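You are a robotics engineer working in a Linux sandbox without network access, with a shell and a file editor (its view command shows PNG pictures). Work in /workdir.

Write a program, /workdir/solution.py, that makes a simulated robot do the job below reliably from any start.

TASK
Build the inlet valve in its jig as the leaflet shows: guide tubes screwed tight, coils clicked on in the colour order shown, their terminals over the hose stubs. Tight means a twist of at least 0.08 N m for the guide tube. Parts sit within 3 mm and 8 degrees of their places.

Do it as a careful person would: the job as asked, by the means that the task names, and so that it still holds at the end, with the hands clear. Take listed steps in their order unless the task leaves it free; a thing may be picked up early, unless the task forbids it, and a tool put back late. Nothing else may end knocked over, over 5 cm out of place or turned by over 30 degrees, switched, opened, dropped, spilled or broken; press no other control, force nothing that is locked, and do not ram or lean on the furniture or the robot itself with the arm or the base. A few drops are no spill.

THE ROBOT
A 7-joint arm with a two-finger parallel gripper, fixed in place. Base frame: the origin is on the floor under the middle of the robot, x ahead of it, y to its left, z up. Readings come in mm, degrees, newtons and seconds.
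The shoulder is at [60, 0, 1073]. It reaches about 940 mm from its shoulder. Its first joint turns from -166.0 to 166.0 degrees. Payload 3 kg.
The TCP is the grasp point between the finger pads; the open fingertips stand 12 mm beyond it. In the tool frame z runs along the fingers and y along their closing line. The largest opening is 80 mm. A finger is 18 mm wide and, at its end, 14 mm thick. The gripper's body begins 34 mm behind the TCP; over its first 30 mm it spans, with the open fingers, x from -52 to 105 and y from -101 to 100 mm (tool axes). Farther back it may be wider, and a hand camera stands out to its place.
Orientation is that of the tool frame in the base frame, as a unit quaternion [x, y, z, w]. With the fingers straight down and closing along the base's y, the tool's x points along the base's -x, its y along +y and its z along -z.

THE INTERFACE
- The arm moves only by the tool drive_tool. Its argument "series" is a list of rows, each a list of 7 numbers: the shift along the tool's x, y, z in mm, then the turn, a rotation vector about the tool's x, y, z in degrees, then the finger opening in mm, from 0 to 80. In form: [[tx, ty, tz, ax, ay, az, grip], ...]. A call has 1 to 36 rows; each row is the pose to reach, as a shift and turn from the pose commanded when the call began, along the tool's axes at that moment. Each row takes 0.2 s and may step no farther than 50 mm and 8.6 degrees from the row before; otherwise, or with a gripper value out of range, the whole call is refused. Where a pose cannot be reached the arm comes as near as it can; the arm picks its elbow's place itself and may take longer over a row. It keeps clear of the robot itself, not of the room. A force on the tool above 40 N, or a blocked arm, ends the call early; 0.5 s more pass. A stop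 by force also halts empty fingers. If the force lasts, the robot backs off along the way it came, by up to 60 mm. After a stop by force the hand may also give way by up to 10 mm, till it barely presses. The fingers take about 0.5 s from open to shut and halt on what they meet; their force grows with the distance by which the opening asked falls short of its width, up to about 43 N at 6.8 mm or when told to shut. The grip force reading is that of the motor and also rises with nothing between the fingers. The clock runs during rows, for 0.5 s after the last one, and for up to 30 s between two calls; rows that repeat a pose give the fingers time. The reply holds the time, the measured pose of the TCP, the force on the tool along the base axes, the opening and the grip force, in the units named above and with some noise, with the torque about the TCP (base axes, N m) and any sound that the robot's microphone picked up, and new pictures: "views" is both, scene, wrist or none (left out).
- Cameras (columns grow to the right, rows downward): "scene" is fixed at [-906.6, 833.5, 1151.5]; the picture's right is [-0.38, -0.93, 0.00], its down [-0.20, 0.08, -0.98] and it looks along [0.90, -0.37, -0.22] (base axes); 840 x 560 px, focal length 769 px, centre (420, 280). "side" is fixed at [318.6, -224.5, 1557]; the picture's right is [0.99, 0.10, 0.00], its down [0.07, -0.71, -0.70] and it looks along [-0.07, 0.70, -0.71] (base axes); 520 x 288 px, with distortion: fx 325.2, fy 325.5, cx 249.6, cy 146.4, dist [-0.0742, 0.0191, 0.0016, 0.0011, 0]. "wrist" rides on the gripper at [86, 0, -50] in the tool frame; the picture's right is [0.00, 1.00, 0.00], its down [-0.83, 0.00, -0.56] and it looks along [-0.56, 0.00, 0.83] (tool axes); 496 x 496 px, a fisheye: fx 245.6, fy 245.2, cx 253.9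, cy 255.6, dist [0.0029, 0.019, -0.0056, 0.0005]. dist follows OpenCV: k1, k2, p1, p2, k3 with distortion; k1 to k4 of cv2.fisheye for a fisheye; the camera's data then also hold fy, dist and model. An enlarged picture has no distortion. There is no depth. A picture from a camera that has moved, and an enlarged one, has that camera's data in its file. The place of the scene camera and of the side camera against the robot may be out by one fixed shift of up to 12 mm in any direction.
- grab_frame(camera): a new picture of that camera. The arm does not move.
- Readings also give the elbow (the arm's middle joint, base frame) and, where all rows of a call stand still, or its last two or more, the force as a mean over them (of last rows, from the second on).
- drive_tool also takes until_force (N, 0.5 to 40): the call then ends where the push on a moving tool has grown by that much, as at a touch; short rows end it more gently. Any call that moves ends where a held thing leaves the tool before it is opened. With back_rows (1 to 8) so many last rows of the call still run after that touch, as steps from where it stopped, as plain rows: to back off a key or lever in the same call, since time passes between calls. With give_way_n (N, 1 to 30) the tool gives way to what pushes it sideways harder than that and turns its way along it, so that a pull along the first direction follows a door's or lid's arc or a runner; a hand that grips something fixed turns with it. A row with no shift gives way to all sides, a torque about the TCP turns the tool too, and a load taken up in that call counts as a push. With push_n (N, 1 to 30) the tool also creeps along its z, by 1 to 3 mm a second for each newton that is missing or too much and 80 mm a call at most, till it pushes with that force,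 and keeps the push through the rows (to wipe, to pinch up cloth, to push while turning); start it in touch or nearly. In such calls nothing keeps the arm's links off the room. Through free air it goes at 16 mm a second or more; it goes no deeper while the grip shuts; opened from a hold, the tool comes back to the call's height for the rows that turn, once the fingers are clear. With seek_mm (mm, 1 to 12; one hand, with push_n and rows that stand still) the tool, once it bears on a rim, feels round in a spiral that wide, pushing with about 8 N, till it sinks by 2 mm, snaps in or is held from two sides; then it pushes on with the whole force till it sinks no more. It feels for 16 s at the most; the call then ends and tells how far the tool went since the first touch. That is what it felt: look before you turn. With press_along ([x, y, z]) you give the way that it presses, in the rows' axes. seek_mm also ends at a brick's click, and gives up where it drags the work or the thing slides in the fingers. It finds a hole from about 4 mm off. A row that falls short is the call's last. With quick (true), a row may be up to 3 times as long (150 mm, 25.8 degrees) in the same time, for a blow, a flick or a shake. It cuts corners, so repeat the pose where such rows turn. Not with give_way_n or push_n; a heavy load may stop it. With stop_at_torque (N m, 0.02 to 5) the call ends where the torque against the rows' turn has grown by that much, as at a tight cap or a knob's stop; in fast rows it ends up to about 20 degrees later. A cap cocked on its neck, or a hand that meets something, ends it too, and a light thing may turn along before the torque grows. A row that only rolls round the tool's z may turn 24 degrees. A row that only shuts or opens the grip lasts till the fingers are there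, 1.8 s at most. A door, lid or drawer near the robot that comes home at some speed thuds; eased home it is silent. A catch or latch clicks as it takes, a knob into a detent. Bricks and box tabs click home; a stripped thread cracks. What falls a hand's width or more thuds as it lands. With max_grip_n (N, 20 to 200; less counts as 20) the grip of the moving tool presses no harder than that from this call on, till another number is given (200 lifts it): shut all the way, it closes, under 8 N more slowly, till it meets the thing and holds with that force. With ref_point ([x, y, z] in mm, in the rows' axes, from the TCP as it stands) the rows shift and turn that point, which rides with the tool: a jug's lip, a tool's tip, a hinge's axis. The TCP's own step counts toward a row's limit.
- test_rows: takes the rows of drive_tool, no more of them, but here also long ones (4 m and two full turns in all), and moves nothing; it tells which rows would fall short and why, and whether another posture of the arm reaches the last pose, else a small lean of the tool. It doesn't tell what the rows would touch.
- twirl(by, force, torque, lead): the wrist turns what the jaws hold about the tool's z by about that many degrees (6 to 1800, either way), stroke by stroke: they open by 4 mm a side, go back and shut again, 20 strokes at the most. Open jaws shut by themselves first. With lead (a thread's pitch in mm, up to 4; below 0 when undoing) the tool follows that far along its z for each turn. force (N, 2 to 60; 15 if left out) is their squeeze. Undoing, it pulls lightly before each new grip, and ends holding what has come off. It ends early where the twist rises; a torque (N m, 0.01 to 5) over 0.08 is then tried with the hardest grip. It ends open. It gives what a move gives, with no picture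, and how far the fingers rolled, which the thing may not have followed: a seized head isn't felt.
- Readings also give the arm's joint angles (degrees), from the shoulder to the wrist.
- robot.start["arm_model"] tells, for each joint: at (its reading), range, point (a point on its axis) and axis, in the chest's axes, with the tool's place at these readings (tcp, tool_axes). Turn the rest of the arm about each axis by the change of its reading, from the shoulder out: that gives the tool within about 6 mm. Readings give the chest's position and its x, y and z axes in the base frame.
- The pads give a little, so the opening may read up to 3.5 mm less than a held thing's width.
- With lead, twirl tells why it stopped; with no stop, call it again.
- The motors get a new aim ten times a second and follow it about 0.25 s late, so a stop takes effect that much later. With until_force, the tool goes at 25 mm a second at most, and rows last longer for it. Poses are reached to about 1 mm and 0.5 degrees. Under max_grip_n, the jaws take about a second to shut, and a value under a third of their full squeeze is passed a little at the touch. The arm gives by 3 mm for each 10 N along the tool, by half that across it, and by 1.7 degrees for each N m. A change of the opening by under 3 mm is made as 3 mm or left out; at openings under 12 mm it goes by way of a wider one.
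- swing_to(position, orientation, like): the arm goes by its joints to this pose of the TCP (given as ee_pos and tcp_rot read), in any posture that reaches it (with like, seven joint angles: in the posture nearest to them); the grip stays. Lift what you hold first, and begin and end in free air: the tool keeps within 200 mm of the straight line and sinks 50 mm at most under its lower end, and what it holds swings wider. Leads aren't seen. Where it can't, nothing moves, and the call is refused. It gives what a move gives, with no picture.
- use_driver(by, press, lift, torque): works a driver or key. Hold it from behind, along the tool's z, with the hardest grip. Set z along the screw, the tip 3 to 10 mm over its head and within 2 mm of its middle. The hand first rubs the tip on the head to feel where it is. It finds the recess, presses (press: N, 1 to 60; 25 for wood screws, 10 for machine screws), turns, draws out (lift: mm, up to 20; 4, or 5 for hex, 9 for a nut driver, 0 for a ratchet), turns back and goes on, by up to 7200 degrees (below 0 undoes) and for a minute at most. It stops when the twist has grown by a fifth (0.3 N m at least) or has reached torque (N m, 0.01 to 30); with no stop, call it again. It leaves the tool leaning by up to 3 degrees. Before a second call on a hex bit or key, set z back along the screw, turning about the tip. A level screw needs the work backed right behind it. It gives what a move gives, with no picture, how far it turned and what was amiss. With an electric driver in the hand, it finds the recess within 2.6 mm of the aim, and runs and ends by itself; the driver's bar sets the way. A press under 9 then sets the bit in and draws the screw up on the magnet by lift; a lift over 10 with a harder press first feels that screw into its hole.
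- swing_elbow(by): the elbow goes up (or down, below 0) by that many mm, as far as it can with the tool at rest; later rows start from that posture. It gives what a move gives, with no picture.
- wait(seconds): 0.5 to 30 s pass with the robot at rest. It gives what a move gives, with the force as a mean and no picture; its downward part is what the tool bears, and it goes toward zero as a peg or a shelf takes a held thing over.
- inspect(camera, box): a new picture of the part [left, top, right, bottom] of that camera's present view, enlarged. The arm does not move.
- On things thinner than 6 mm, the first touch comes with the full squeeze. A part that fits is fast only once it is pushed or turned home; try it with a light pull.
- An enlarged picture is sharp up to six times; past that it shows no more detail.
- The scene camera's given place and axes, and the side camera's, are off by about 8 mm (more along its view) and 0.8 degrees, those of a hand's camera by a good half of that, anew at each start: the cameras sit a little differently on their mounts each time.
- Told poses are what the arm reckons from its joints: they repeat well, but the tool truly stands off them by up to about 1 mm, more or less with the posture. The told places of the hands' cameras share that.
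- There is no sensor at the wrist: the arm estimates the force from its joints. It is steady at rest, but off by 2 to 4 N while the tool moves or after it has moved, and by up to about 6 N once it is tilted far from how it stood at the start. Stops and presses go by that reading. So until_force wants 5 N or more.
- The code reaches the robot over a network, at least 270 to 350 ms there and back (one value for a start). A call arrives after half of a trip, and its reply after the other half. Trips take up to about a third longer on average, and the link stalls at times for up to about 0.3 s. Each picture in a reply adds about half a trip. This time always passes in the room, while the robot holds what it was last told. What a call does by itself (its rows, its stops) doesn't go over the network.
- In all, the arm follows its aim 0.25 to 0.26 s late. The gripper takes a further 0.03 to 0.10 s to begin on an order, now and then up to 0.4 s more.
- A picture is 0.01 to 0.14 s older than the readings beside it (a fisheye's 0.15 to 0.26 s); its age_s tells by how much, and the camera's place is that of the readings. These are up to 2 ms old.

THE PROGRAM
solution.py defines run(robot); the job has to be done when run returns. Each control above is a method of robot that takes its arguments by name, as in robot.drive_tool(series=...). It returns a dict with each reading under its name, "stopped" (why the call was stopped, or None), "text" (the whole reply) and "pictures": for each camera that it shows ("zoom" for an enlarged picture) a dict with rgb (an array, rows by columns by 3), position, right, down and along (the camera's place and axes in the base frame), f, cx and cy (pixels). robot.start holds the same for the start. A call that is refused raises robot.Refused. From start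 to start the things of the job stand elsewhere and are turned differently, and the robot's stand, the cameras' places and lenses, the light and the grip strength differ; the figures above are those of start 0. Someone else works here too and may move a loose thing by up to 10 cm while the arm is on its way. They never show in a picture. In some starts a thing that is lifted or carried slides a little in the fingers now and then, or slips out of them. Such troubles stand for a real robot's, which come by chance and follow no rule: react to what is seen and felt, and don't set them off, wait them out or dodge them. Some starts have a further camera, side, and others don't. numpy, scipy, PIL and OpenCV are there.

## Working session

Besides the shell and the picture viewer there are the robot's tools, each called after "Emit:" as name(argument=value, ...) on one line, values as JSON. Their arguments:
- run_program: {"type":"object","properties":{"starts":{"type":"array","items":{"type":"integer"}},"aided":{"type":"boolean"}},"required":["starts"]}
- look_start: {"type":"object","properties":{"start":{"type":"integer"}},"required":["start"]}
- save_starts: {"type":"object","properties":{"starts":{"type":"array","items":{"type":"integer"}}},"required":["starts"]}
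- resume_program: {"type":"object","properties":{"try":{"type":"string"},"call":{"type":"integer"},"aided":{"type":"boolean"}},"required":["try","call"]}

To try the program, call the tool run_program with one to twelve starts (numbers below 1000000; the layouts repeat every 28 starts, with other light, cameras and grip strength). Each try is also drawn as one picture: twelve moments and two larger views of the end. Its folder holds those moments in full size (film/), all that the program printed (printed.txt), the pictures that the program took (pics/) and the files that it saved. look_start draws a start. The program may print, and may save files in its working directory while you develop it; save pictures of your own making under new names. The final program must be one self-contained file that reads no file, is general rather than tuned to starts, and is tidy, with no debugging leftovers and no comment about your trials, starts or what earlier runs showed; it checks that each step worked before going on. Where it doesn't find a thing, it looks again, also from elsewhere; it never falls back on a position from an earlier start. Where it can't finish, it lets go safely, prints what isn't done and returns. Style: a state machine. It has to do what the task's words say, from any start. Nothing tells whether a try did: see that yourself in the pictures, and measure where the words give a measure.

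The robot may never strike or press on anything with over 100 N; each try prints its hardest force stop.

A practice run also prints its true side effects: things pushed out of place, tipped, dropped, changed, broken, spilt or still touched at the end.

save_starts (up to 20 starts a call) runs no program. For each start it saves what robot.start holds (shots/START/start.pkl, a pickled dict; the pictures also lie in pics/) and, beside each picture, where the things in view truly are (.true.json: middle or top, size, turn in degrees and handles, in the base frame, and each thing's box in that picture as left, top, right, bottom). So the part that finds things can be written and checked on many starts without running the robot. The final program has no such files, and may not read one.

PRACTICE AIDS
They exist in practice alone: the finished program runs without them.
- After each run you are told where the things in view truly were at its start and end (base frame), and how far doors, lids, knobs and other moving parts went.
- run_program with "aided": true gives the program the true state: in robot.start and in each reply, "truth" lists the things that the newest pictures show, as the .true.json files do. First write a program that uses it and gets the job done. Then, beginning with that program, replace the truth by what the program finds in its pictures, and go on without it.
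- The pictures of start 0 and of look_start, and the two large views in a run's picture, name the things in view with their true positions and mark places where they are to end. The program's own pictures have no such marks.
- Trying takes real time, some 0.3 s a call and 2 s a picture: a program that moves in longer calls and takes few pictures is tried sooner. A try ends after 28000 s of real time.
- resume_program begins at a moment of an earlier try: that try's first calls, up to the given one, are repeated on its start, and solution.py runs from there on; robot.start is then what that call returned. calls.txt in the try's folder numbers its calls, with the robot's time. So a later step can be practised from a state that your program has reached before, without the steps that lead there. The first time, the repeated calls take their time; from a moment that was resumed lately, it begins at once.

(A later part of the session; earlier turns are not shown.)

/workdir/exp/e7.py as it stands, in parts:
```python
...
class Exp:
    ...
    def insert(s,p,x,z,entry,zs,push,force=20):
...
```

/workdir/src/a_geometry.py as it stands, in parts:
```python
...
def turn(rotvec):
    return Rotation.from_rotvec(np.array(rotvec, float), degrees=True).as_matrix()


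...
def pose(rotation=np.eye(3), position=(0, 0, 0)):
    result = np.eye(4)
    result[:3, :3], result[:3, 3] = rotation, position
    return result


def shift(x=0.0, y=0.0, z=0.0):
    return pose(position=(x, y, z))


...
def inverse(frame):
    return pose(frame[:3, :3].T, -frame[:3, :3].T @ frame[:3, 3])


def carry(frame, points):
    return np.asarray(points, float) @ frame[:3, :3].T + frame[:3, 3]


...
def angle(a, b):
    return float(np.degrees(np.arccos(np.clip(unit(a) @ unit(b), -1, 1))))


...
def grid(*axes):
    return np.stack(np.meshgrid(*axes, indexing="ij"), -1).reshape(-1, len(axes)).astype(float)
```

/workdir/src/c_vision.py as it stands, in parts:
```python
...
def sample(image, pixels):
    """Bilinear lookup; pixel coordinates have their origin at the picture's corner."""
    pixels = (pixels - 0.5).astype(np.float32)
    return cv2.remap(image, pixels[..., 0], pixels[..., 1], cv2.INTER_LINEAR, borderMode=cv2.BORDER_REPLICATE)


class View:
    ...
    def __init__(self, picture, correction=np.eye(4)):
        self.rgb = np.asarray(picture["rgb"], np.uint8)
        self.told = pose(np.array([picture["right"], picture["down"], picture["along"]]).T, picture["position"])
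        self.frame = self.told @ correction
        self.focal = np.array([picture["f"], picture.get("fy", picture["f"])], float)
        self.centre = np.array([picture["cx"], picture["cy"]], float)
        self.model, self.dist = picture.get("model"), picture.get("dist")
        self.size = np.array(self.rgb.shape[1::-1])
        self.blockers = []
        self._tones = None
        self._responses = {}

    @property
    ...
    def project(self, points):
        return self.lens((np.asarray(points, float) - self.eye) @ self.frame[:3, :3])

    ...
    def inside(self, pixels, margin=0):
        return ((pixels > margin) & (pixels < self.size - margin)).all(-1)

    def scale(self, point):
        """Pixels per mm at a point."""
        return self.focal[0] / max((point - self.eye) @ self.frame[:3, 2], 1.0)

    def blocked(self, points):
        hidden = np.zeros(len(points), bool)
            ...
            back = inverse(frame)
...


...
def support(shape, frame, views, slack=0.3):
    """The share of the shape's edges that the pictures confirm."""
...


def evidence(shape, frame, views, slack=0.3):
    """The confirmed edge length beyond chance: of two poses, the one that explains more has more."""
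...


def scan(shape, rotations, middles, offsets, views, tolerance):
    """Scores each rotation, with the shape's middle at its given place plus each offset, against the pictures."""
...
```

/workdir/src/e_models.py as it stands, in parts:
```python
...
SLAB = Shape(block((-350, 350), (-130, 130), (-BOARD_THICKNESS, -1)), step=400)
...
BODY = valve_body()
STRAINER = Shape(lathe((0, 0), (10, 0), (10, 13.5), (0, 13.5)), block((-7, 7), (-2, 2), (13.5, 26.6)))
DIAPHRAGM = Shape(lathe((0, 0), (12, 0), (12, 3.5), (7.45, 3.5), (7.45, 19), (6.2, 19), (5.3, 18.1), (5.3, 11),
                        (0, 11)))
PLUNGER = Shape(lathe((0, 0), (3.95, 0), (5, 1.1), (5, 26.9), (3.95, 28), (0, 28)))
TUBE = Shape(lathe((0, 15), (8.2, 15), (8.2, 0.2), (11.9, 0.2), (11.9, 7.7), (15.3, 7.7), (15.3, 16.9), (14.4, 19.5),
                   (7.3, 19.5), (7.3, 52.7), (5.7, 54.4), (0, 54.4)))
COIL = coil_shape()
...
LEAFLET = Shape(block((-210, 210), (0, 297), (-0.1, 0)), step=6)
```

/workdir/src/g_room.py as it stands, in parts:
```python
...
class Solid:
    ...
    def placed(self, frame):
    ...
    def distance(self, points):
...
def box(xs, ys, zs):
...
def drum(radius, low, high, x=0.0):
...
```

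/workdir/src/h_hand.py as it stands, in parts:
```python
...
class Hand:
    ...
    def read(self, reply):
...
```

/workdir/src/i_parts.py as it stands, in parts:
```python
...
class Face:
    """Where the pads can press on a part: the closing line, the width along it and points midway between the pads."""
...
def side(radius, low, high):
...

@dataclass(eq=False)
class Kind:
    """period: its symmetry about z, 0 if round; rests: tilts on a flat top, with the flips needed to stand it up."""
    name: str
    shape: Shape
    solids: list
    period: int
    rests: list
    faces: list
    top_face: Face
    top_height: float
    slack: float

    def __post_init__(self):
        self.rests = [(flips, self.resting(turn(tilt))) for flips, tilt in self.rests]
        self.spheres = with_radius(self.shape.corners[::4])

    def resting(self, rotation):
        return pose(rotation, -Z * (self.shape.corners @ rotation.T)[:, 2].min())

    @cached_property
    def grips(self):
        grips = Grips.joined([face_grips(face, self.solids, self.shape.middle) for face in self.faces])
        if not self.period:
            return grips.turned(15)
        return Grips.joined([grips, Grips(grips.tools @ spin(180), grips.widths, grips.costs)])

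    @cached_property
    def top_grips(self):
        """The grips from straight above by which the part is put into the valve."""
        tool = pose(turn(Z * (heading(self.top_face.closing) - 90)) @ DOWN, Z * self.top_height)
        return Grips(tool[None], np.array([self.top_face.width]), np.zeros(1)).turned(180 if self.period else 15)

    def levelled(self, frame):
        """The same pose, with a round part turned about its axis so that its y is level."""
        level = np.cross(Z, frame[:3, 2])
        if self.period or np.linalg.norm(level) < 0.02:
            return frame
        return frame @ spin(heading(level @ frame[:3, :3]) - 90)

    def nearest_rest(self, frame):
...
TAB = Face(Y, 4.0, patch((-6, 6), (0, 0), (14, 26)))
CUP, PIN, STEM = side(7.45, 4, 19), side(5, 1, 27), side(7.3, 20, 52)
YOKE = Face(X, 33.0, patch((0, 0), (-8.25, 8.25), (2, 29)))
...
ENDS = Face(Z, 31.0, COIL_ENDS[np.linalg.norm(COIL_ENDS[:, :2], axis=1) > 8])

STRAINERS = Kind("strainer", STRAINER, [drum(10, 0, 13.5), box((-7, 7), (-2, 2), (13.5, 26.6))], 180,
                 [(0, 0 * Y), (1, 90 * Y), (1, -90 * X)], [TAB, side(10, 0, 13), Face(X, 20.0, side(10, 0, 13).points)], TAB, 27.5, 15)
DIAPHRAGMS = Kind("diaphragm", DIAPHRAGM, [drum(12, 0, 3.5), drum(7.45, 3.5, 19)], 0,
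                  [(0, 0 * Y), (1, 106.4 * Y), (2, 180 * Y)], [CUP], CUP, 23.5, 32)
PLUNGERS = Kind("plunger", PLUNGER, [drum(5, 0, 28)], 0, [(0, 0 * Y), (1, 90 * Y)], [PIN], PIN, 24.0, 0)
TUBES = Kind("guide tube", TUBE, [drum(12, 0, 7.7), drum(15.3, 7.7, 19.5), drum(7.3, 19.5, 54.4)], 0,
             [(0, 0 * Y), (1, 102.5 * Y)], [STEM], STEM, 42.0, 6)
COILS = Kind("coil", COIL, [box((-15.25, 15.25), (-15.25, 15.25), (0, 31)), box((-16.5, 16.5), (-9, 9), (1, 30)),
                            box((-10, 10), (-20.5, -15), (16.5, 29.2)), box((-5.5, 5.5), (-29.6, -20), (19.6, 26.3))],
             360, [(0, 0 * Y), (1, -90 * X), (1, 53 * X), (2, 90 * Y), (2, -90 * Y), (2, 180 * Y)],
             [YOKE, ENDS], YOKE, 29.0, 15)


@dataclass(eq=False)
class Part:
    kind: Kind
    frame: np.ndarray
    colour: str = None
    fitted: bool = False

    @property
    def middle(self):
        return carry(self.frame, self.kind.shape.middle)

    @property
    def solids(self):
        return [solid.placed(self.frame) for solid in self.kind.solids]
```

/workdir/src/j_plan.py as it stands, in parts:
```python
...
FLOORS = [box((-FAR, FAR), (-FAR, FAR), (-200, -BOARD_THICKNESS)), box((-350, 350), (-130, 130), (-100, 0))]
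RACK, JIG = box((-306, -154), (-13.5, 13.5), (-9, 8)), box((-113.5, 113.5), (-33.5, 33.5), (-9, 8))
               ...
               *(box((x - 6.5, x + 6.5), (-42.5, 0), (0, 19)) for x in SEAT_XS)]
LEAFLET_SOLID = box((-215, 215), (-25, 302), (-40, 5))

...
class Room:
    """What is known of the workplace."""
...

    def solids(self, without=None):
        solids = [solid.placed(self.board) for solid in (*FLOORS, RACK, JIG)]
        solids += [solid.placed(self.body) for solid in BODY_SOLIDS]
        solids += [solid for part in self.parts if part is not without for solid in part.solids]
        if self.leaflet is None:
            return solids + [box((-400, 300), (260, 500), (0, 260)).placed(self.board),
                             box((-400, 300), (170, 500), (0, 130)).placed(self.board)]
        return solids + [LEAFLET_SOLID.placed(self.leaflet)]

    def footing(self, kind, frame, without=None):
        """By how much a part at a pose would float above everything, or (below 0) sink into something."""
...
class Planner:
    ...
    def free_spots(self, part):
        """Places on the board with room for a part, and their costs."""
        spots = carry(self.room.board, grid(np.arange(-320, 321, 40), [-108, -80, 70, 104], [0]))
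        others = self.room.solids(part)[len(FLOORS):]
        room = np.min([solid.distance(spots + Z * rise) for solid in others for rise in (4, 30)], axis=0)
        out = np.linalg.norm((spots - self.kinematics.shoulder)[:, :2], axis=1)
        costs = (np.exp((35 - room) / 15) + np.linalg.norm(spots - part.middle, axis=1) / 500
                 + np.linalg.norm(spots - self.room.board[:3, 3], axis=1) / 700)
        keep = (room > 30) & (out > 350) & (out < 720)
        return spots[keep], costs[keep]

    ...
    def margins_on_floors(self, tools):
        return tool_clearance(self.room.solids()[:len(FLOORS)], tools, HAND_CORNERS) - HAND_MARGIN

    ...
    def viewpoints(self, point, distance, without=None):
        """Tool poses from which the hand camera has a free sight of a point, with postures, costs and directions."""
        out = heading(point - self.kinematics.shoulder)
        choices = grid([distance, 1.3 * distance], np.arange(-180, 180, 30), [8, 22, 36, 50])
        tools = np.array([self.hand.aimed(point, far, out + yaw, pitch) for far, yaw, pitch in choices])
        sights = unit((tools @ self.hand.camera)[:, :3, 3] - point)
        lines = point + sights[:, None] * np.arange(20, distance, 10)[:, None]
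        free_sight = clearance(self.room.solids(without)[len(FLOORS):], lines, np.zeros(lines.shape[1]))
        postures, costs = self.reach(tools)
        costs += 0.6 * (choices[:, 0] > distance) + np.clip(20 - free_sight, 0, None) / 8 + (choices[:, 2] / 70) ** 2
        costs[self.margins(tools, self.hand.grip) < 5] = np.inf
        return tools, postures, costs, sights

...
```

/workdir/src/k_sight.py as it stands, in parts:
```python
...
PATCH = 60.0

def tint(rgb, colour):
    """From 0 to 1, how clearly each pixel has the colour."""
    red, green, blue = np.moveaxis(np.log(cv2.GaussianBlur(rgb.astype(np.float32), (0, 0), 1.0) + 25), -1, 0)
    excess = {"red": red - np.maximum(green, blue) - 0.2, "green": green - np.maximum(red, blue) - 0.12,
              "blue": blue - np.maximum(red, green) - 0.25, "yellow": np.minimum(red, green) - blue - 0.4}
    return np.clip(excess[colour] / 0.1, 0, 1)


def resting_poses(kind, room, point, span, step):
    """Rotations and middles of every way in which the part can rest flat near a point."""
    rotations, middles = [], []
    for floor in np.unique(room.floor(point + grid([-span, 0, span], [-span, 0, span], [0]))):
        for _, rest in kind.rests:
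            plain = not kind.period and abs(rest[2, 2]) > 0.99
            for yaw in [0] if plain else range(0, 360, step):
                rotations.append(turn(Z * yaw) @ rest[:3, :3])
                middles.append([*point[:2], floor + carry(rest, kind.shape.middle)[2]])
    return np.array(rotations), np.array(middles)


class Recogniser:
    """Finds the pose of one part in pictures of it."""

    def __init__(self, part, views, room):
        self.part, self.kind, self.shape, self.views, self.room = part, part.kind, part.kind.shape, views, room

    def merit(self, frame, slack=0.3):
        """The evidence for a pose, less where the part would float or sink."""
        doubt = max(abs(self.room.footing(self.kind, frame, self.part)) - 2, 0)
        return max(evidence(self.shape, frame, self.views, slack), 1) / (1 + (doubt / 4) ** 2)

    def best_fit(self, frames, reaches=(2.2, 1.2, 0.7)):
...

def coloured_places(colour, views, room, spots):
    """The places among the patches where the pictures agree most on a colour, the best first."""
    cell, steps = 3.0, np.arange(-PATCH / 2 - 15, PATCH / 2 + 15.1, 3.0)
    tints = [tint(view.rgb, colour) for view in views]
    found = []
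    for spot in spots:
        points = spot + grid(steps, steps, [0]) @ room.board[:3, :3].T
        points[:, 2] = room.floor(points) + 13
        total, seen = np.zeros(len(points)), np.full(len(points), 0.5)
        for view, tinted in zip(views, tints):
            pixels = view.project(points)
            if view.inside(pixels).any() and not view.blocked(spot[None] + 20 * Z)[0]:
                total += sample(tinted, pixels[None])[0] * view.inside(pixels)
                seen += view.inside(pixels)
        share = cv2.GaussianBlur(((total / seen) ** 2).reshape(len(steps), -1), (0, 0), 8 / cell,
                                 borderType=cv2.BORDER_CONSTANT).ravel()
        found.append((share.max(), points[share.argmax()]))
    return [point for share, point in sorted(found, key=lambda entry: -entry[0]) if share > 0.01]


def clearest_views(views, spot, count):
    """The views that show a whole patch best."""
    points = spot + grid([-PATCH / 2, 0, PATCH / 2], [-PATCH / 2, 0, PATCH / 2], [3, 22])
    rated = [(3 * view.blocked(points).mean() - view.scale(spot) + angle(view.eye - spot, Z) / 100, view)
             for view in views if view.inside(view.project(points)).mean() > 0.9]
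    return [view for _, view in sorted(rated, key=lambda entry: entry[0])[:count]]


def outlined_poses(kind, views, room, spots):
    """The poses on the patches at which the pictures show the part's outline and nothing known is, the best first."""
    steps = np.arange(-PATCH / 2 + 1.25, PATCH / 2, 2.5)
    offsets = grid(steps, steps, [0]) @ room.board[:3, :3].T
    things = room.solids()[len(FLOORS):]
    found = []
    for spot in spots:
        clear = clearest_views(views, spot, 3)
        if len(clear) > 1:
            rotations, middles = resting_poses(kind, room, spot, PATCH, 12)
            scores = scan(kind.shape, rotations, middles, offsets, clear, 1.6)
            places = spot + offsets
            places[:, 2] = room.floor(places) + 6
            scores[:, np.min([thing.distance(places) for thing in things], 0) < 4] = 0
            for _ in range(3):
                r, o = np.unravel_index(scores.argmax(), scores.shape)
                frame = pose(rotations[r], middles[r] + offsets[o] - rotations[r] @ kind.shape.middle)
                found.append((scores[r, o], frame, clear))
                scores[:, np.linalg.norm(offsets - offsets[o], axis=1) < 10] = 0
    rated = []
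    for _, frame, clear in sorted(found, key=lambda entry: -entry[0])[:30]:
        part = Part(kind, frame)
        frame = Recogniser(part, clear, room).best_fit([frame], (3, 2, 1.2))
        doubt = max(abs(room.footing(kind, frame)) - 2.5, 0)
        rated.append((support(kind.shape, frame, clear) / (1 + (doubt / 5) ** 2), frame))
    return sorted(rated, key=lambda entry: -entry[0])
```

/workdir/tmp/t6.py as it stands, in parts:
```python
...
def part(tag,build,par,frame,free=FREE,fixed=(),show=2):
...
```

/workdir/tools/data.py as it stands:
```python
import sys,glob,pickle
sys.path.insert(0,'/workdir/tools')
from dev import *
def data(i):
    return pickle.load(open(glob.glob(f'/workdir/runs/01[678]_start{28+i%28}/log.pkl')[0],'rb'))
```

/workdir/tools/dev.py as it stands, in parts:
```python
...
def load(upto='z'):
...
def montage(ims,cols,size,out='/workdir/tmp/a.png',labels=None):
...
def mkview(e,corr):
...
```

View /workdir/tmp/a.png

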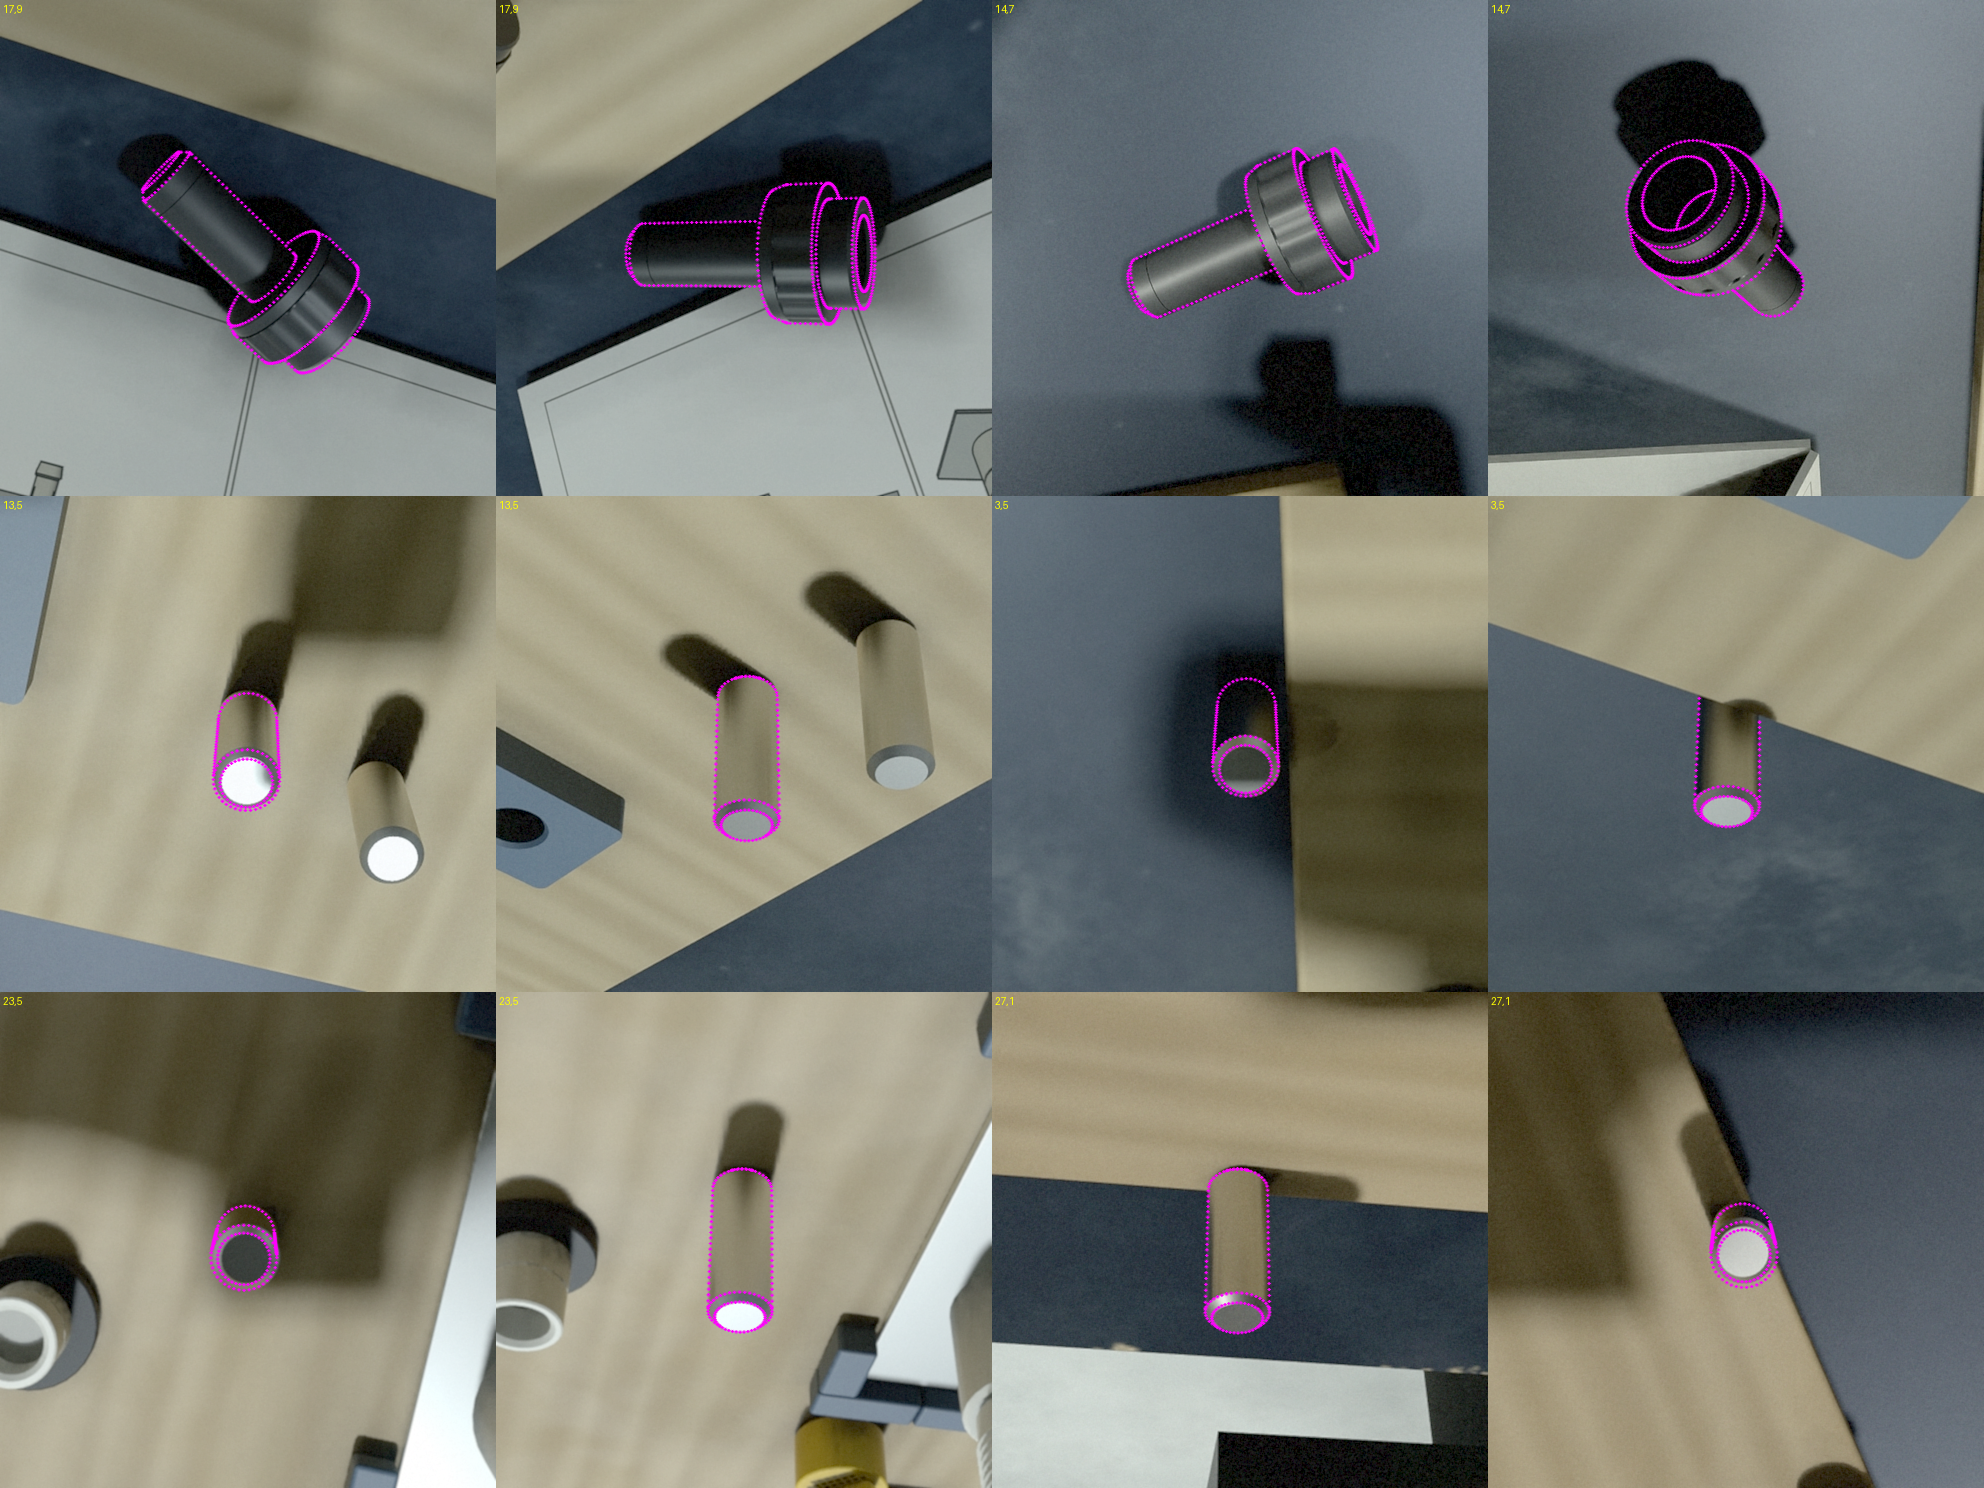

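```bash
cd /workdir; python3 - <<'E'
s=open('src/k_sight.py').read()
s=s[:s.index("def coloured_places")]+'''def clearest_views(views, spot, count):
    """The views that show a whole patch best."""
    points = spot + grid([-PATCH / 2, 0, PATCH / 2], [-PATCH / 2, 0, PATCH / 2], [3, 22])
    rated = [(3 * view.blocked(points).mean() - view.scale(spot) + angle(view.eye - spot, Z) / 100, view)
             for view in views if view.inside(view.project(points)).mean() > 0.9]
    return [view for _, view in sorted(rated, key=lambda entry: entry[0])[:count]]


class Search:
    """Suggests where parts are, from pictures of square patches of the workplace."""

    CELL, RIM = 2.5, 3
    RING = np.abs(np.linalg.norm(grid(range(-RIM, RIM + 1), range(-RIM, RIM + 1)), axis=1) - RIM).reshape(7, 7) < 0.6

    def __init__(self, views, room, spots):
        self.room = room
        self.patches = [(spot, clear) for spot in spots if len(clear := clearest_views(views, spot, 4)) > 1]
        steps = np.arange(-PATCH / 2 - (self.RIM - 0.5) * self.CELL, PATCH / 2 + self.RIM * self.CELL, self.CELL)
        self.side = len(steps)
        self.offsets = grid(steps, steps, [0]) @ room.board[:3, :3].T

    def vacant(self, spot, margin):
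        """The cells of a patch, without its rim, that lie clear of everything known."""
        places = spot + self.offsets
        places[:, 2] = self.room.floor(places) + 7
        free = np.min([thing.distance(places) for thing in self.room.things()], 0) > margin
        return free & np.pad(np.ones((self.side - 2 * self.RIM,) * 2, bool), self.RIM).ravel()

    def by_colour(self, kind, colour):
        """Poses at the places where the pictures agree on a colour, the likeliest first."""
        found = []
        for spot, views in self.patches:
            places, vacant = spot + self.offsets, self.vacant(spot, 3)
            places[:, 2] = self.room.floor(places)
            share = 0
            for height in (10, 20, 30):
                pixels = [view.project(places + Z * height).reshape(self.side, -1, 2) for view in views]
                agreed = np.mean([sample(view.tint(colour), at) for view, at in zip(views, pixels)], 0) ** 3
                share = share + cv2.GaussianBlur(agreed, (0, 0), 8 / self.CELL).ravel() * vacant
            found.append((share.max(), shift(*places[share.argmax()])))
        return [frame for share, frame in sorted(found, key=lambda entry: -entry[0]) if share > 0.03]

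    def by_outline(self, kind):
        """Poses at which the part's outline fits the pictures clearly better than beside them, the likeliest first."""
        found = []
        for spot, views in self.patches:
            rotations, middles = resting_poses(kind, self.room, spot, 0.8 * PATCH, 12)
            scores = scan(kind.shape, rotations, middles, self.offsets, views, 1.6).reshape(-1, self.side, self.side)
            scores -= (0.4 * ndimage.maximum_filter(scores, footprint=self.RING[None])
                       + 0.3 * ndimage.correlate(scores, self.RING[None] / self.RING.sum()))
            scores = scores.reshape(len(rotations), -1) * self.vacant(spot, 4)
            for _ in range(3):
                r, o = np.unravel_index(scores.argmax(), scores.shape)
                frame = pose(rotations[r], middles[r] + self.offsets[o] - rotations[r] @ kind.shape.middle)
                found.append((scores[r, o], frame, views))
                scores[:, np.linalg.norm(self.offsets - self.offsets[o], axis=1) < 10] = 0
        rated = []
        for score, frame, views in sorted(found, key=lambda entry: -entry[0])[:24]:
            recogniser = Recogniser(Part(kind, frame), views, self.room)
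            frame = recogniser.best_fit([frame], (3, 2, 1.2))
            rated.append((score + 0.5 * support(kind.shape, frame, views) * recogniser.plausibility(frame), frame))
        return [frame for _, frame in sorted(rated, key=lambda entry: -entry[0])]


'''
a=s.index("def tint("); b=s.index("def resting_poses")
s=s[:a]+s[b:]
a=s.index("def resting_poses"); b=s.index("class Recogniser")
s=s[:a]+'''def resting_poses(kind, room, point, span, step):
    """Rotations and middles of the ways in which the part can rest near a point, or lean on the board's rim."""
    floors = np.unique(room.floor(point + grid([-span, 0, span], [-span, 0, span], [0])))
    ways = [(floor, rest) for floor in floors for _, rest in kind.rests]
    ways += [(floor, kind.resting(turn(Y * tilt))) for floor in floors[:-1] for tilt in kind.leans]
    rotations, middles = [], []
    for floor, rest in ways:
        plain = not kind.period and abs(rest[2, 2]) > 0.99
        for yaw in [0] if plain else range(0, 360, step):
            rotations.append(turn(Z * yaw) @ rest[:3, :3])
            middles.append([*point[:2], floor + carry(rest, kind.shape.middle)[2]])
    return np.array(rotations), np.array(middles)


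'''+s[b:]
s=s.replace('''    def merit(self, frame, slack=0.3):
        """The evidence for a pose, less where the part would float or sink."""
        doubt = max(abs(self.room.footing(self.kind, frame, self.part)) - 2, 0)
        return max(evidence(self.shape, frame, self.views, slack), 1) / (1 + (doubt / 4) ** 2)
''','''    def plausibility(self, frame):
        """1, or less where the part would float or sink."""
        return 1 / (1 + (max(abs(self.room.footing(self.kind, frame, self.part)) - 2, 0) / 4) ** 2)

    def merit(self, frame, slack=0.3):
        return max(evidence(self.shape, frame, self.views, slack), 1) * self.plausibility(frame)
''')
open('src/k_sight.py','w').write(s)

s=open('src/c_vision.py').read()
s=s.replace('''        self._tones = None
        self._responses = {}
''','''        self._responses = {}
''').replace('''    @property
    def tones(self):
        """The picture with its dark end stretched, so that edges count alike in light and shade."""
        if self._tones is None:
            smooth = cv2.GaussianBlur(self.rgb.astype(np.float32), (0, 0), 1.0)
            self._tones = np.log(smooth + 10.0)
        return self._tones
''','''    @cached_property
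    def tones(self):
        """The picture with its dark end stretched, so that edges count alike in light and shade."""
        return np.log(cv2.GaussianBlur(self.rgb.astype(np.float32), (0, 0), 1.0) + 10.0)

    @cached_property
    def tints(self):
        """For each colour, from 0 to 1, how clearly each pixel has it."""
        red, green, blue = np.moveaxis(np.log(np.exp(self.tones) + 10), -1, 0)
        excess = {"red": red - np.maximum(green, blue) - 0.2, "green": green - np.maximum(red, blue) - 0.12,
                  "blue": blue - np.maximum(red, green) - 0.27, "yellow": np.minimum(red, green) - blue - 0.42}
        return {colour: np.clip(more / 0.1, 0, 1) for colour, more in excess.items()}
''')
open('src/c_vision.py','w').write(s)
s=open('src/k_sight.py').read().replace("view.tint(colour)","view.tints[colour]"); open('src/k_sight.py','w').write(s)

s=open('src/i_parts.py').read()
a=s.index("STRAINERS = Kind"); b=s.index("@dataclass(eq=False)\nclass Part")
s=s[:a]+'''STRAINERS = Kind(
    "strainer", STRAINER, [drum(10, 0, 13.5), box((-7, 7), (-2, 2), (13.5, 26.6))], period=180,
    rests=[(0, 0 * Y), (1, 90 * Y), (1, -90 * X)], leans=(), slack=15,
    faces=[TAB, BASKET, Face(X, BASKET.width, BASKET.points)], top_face=TAB, top_height=27.5)
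DIAPHRAGMS = Kind(
    "diaphragm", DIAPHRAGM, [drum(12, 0, 3.5), drum(7.45, 3.5, 19)], period=0,
    rests=[(0, 0 * Y), (1, 106.4 * Y), (2, 180 * Y)], leans=(40, 65, 130), slack=32,
    faces=[CUP], top_face=CUP, top_height=23.5)
PLUNGERS = Kind(
    "plunger", PLUNGER, [drum(5, 0, 28)], period=0,
    rests=[(0, 0 * Y), (1, 90 * Y)], leans=(55,), slack=0,
    faces=[PIN], top_face=PIN, top_height=24.0)
TUBES = Kind(
    "guide tube", TUBE, [drum(12, 0, 7.7), drum(15.3, 7.7, 19.5), drum(7.3, 19.5, 54.4)], period=0,
    rests=[(0, 0 * Y), (1, 102.5 * Y)], leans=(79, 126), slack=6,
    faces=[STEM], top_face=STEM, top_height=42.0)
COILS = Kind(
    "coil", COIL, [box((-15.25, 15.25), (-15.25, 15.25), (0, 31)), box((-16.5, 16.5), (-9, 9), (1, 30)),
                   box((-10, 10), (-20.5, -15), (16.5, 29.2)), box((-5.5, 5.5), (-29.6, -20), (19.6, 26.3))],
    period=360, rests=[(0, 0 * Y), (1, -90 * X), (1, 53 * X), (2, 90 * Y), (2, -90 * Y), (2, 180 * Y)], leans=(),
    slack=15, faces=[YOKE, ENDS], top_face=YOKE, top_height=29.0)


'''+s[b:]
s=s.replace("CUP, PIN, STEM = side(7.45, 4, 19), side(5, 1, 27), side(7.3, 20, 52)","BASKET, CUP, PIN, STEM = side(10, 0, 13), side(7.45, 4, 19), side(5, 1, 27), side(7.3, 20, 52)")
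s=s.replace('''    rests: list
    faces: list
    top_face: Face
    top_height: float
    slack: float
''','''    rests: list
    leans: tuple
    slack: float
    faces: list
    top_face: Face
    top_height: float
''').replace('''    """period: its symmetry about z, 0 if round; rests: tilts on a flat top, with the flips needed to stand it up."""''',
'''    """A kind of part.

    period is its symmetry about z, 0 if it is round. rests are its tilts on a flat top, each with the flips needed to
    stand it up from there, and leans its tilts against the board's rim. Let go at a tilt of up to slack, it still
    drops into a rest. It can be held by its faces, and goes into the valve held by top_face with the TCP at top_height.
    """''')
open('src/i_parts.py','w').write(s)
s=open('src/j_plan.py').read()
s=s.replace('''    def solids(self, without=None):
        solids = [solid.placed(self.board) for solid in (*FLOORS, RACK, JIG)]
''','''    def floors(self):
        return [solid.placed(self.board) for solid in FLOORS]

    def solids(self, without=None):
        return self.floors() + self.things(without)

    def things(self, without=None):
        """All that stands on the board and the table; till the leaflet is found, wherever it might."""
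        solids = [RACK.placed(self.board), JIG.placed(self.board)]
''').replace("self.room.solids(part)[len(FLOORS):]","self.room.things(part)").replace("self.room.solids()[:len(FLOORS)]","self.room.floors()").replace("self.room.solids(without)[len(FLOORS):]","self.room.things(without)")
s=s.replace("LEAFLET_SOLID = box((-215, 215), (-25, 302), (-40, 5))","LEAFLET_SOLID = box((-213, 213), (-18, 300), (-40, 2))")
open('src/j_plan.py','w').write(s)
E
cat > tmp/d2.py <<'E'
import sys; sys.path.insert(0,'tools')
from data import *; globals().update(load())
KINDS={'strainer':STRAINERS,'diaphragm':DIAPHRAGMS,'plunger':PLUNGERS,'tube':TUBES,'coil':COILS}
o={**pickle.load(open('tmp/ra.pkl','rb')),**pickle.load(open('tmp/rb.pkl','rb'))}
def near(D,m,name):
    ds=[np.linalg.norm((np.array(t['centre'])+D['bias']-m)[:2])+1000*(name not in t['name']) for t in D['truth']]; k=int(np.argmin(ds)); return k,ds[k]
for i in map(int,sys.argv[1:]):
    D=data(i); room=Room(D['B']); room.leaflet=D['L']
    views=[mkview(e,D['correction']) for e in D['log'] if e['tag'].startswith('tile')]
    for v in views: v.blockers+=[(BODY,room.body),(SLAB,room.board),(LEAFLET,room.leaflet)]
    spots=carry(room.board,grid(np.arange(-420,421,60),np.arange(-160,201,60),[0]))
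    line=f'== {i} '; t=time.time(); S=Search(views,room,spots); line+=f'{len(S.patches)}/{len(spots)} '
    def add(j,k):
        room.parts.append(Part(k,o[i,j]['F']))
        for v in views: v.blockers.append((k.shape,o[i,j]['F']))
    for col,name in (('red','red'),('green','green'),('blue','blue'),('yellow','strainer')):
        k=STRAINERS if col=='yellow' else COILS
        ps=S.by_colour(k,col); j,d=near(D,ps[0][:3,3],name); line+=f'{col[0]}{d:.0f} '; add(j,k)
    line+=f'{time.time()-t:.0f}s'
    for n in ('tube','diaphragm','plunger'):
        t=time.time(); k=KINDS[n]; c=S.by_outline(k); got=[]; line+=f'\n   {n[0]} {time.time()-t:.0f}s '; false=[]
        for f in c:
            m=carry(f,k.shape.middle)
            if any(so.distance(m)<3 for p in room.parts for so in p.solids) or any(np.linalg.norm(m-q)<8 for q in false): continue
            j,d=near(D,m,n)
            if d<12 and j not in got: got.append(j); add(j,k); line+=f'{d:.0f} '
            else:
                b=carry(inverse(D['B']),m); false.append(m); line+=f'[{b[0]:.0f},{b[1]:.0f}] '
            if len(got)==3 or len(false)>9: break
        if len(got)<3:
            line+=' MISSING '+str([(j,carry(inverse(D['B']),t['centre']).round()) for j,t in enumerate(D['truth']) if n in t['name'] and j not in got])
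    print(line,flush=True)
E
export OMP_NUM_THREADS=1 OPENBLAS_NUM_THREADS=1; (python3 tmp/d2.py $(seq 0 13) > tmp/o1 & python3 tmp/d2.py $(seq 14 27) >tmp/o2; wait); cat tmp/o1 tmp/o2 | tr -d '\n' | sed 's/==/\n/g; s/  */ /g'
```

```text
 0 103/105 r6 g9 b10 y2 1s t 7s 0 0 0 d 6s 1 1 1 p 4s 0 0 1 
 1 103/105 r4 g7 b8 y1 1s t 7s 1 1 1 d 6s 1 0 1 p 4s 1 1 [-251,-119] [-270,-119] [-291,-119] [362,158] [305,-171] [356,-91] [353,-114] [327,1] [351,143] [356,59] MISSING [(5, array([-214., 112., 14.]))]
 2 103/105 r8 g12 b5 y2 1s t 7s 0 1 0 d 4s 0 0 1 p 4s 2 1 1 
 3 103/105 r7 g2 b12 y1 1s t 7s 1 2 1 d 5s 1 1 1 p 4s 1 2 2 
 4 104/105 r12 g14 b20 y0 1s t 8s 1 1 1 d 6s 1 1 1 p 5s 2 0 [355,-117] [-304,-119] [-322,-119] [354,115] [-283,-119] [-265,-117] [-10,-144] 5 
 5 103/105 r8 g20 b5 y2 1s t 7s 1 1 2 d 6s 1 1 1 p 4s 1 1 1 
 6 104/105 r3 g9 b12 y5 1s t 8s 2 1 3 d 6s 2 1 1 p 5s 2 2 0 
 7 104/105 r1 g6 b18 y4 1s t 8s 1 2 1 d 6s 1 2 1 p 5s 1 3 2 
 8 103/105 r16 g3 b5 y2 1s t 7s 1 2 1 d 5s 2 2 1 p 4s 1 2 [-304,-114] [-284,-114] [-273,-114] [355,-115] [357,58] [358,84] 6 
 9 104/105 r8 g3 b8 y1 1s t 8s 0 1 0 d 7s 1 1 0 p 5s 0 0 0 
 10 103/105 r9 g7 b18 y1 1s t 8s 0 1 1 d 6s 0 1 1 p 5s 1 1 1 
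 11 104/105 r4 g16 b20 y1 1s t 7s 1 1 1 d 5s 1 2 1 p 4s 2 2 2 
 12 104/105 r9 g8 b14 y3 1s t 7s 1 1 0 d 5s 1 1 1 p 4s 1 3 0 
 13 104/105 r5 g3 b16 y3 1s t 8s 1 2 1 d 6s 1 2 3 p 5s 3 2 4 
 14 104/105 r12 g7 b2 y7 1s t 6s 1 1 2 d 5s 2 2 1 p 4s 1 1 1 
 15 104/105 r8 g8 b20 y2 1s t 7s 1 2 1 d 5s 2 1 0 p 4s 1 2 0 
 16 103/105 r3 g5 b22 y10 1s t 7s 1 1 0 d 5s 1 1 [-247,-124] 1 p 4s 0 1 1 
 17 104/105 r4 g9 b8 y5 1s t 7s 1 1 [325,5] [57,68] [-57,67] 2 d 5s 1 1 0 p 4s 1 2 6 
 18 103/105 r12 g4 b13 y1 1s t 7s 0 1 2 d 5s 1 0 0 p 4s 1 0 [-253,-117] [-326,-117] [-296,-119] 1 
 19 103/105 r12 g8 b8 y2 1s t 8s 2 2 3 d 6s 2 1 2 p 5s 3 3 2 
 20 105/105 r8 g2 b1 y4 1s t 7s 1 1 1 d 5s 1 0 1 p 4s 1 0 0 
 21 105/105 r3 g19 b11 y2 1s t 8s 1 0 1 d 6s 0 0 0 p 5s 0 1 1 
 22 104/105 r7 g11 b16 y2 1s t 8s 0 0 1 d 6s 1 0 0 p 5s 0 0 0 
 23 102/105 r15 g3 b7 y1 1s t 7s 1 0 1 d 5s 2 1 1 p 4s 1 3 2 
 24 104/105 r2 g2 b14 y3 1s t 8s 1 1 1 d 6s 1 1 1 p 5s 1 1 1 
 25 104/105 r7 g1 b4 y4 1s t 8s 1 1 2 d 6s 2 2 2 p 5s 0 1 1 
 26 105/105 r2 g13 b17 y6 1s t 7s 1 1 1 d 5s 1 1 1 p 4s 1 2 1 
 27 104/105 r5 g13 b14 y4 1s t 7s 1 0 1 d 5s 2 2 1 p 4s 4 2 4 
```

```bash
cd /workdir; python3 - <<'E'
import sys; sys.path.insert(0,'tools')
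from data import *; globals().update(load())
ims=[]
for i in range(28):
    D=data(i)
    for e in D['log']:
        if e['tag']=='panel':
            v=mkview(e,D['correction']); P=carry(D['L'],grid(np.arange(90,215,.4),np.arange(120,20,-.4),[0])); px=v.project(P).reshape(313,250,2).transpose(1,0,2)
            ims.append(sample(v.rgb,px))
print(len(ims)); montage(ims,7,280,labels=range(28))
E
```

```text
28
```

View /workdir/tmp/a.png

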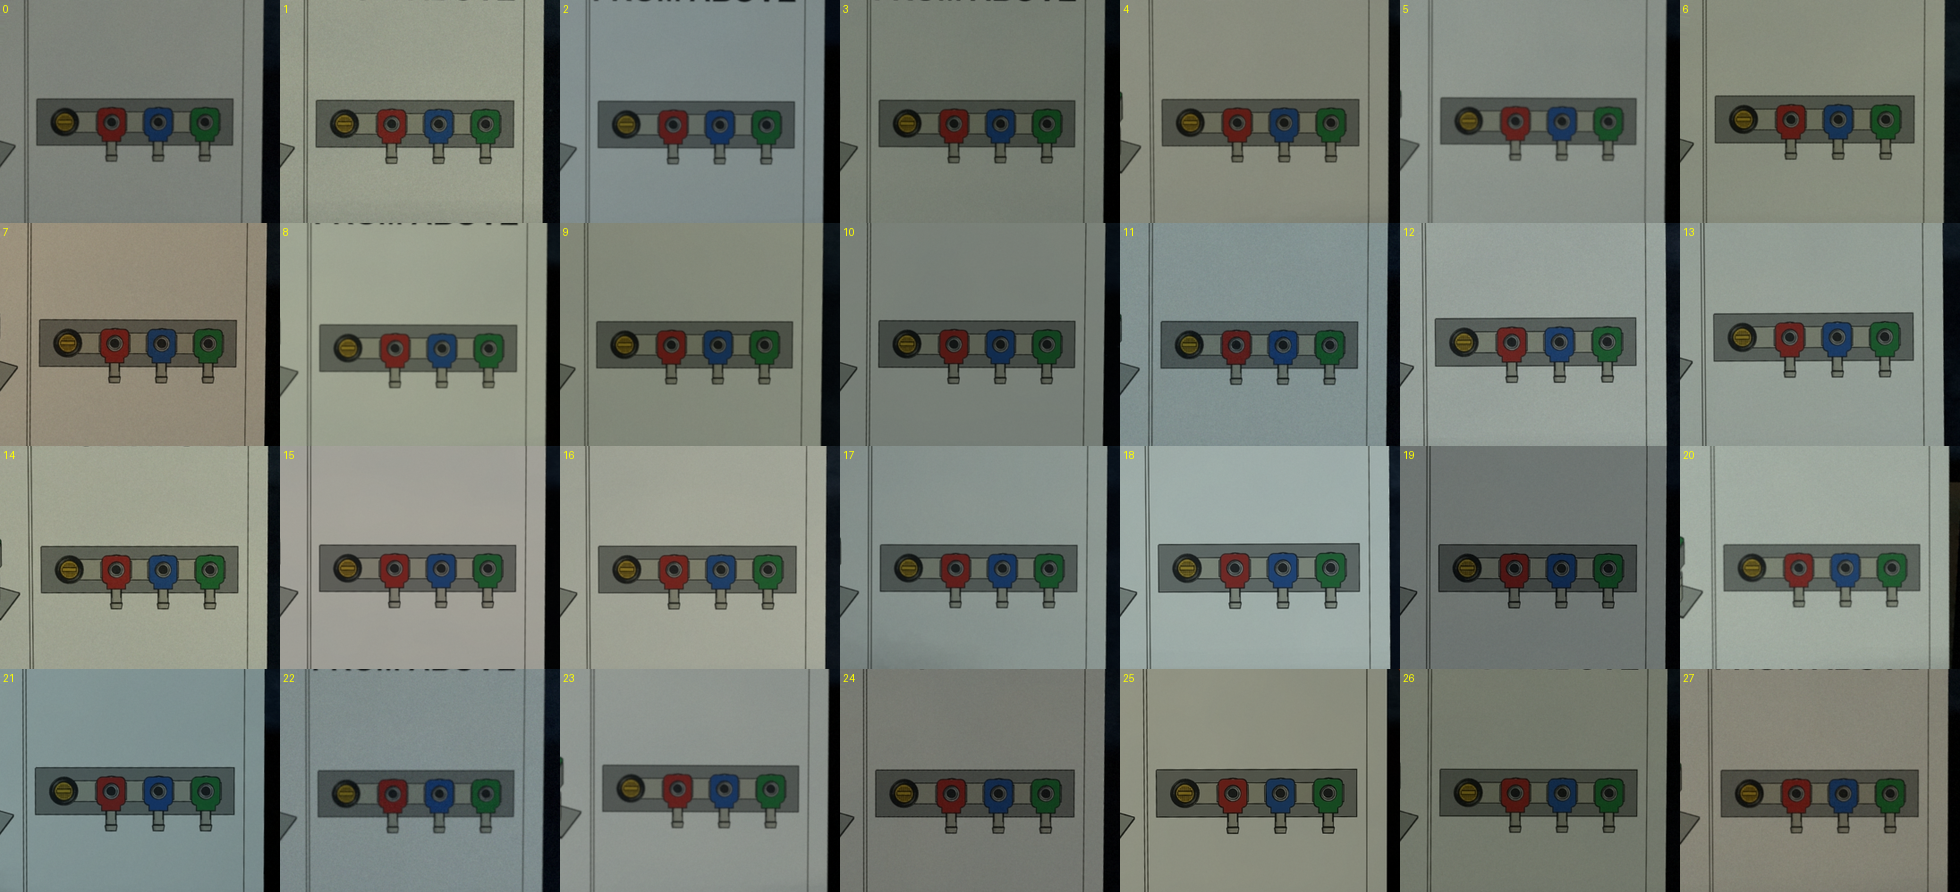

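```bash
cd /workdir; python3 - <<'E'
import sys; sys.path.insert(0,'tools')
from data import *; globals().update(load())
ims=[];lab=[]
for i in range(28):
    D=data(i)
    for j,t in enumerate(D['truth']):
        if 'plunger' in t['name'] and t['tilt']:
            for e in D['log']:
                if e['tag']==f'part {j}':
                    a=cv2.imdecode(e['rgb'],1)[110:386,110:386]; ims.append((255*(a/255)**.6).astype(np.uint8)); lab.append(f"{i} {t['yaw']}")
D=data(18); e=[e for e in D['log'] if e['tag']=='leaf'][0]
montage(ims,5,380,labels=lab)
E
```

```text
(no output)
```

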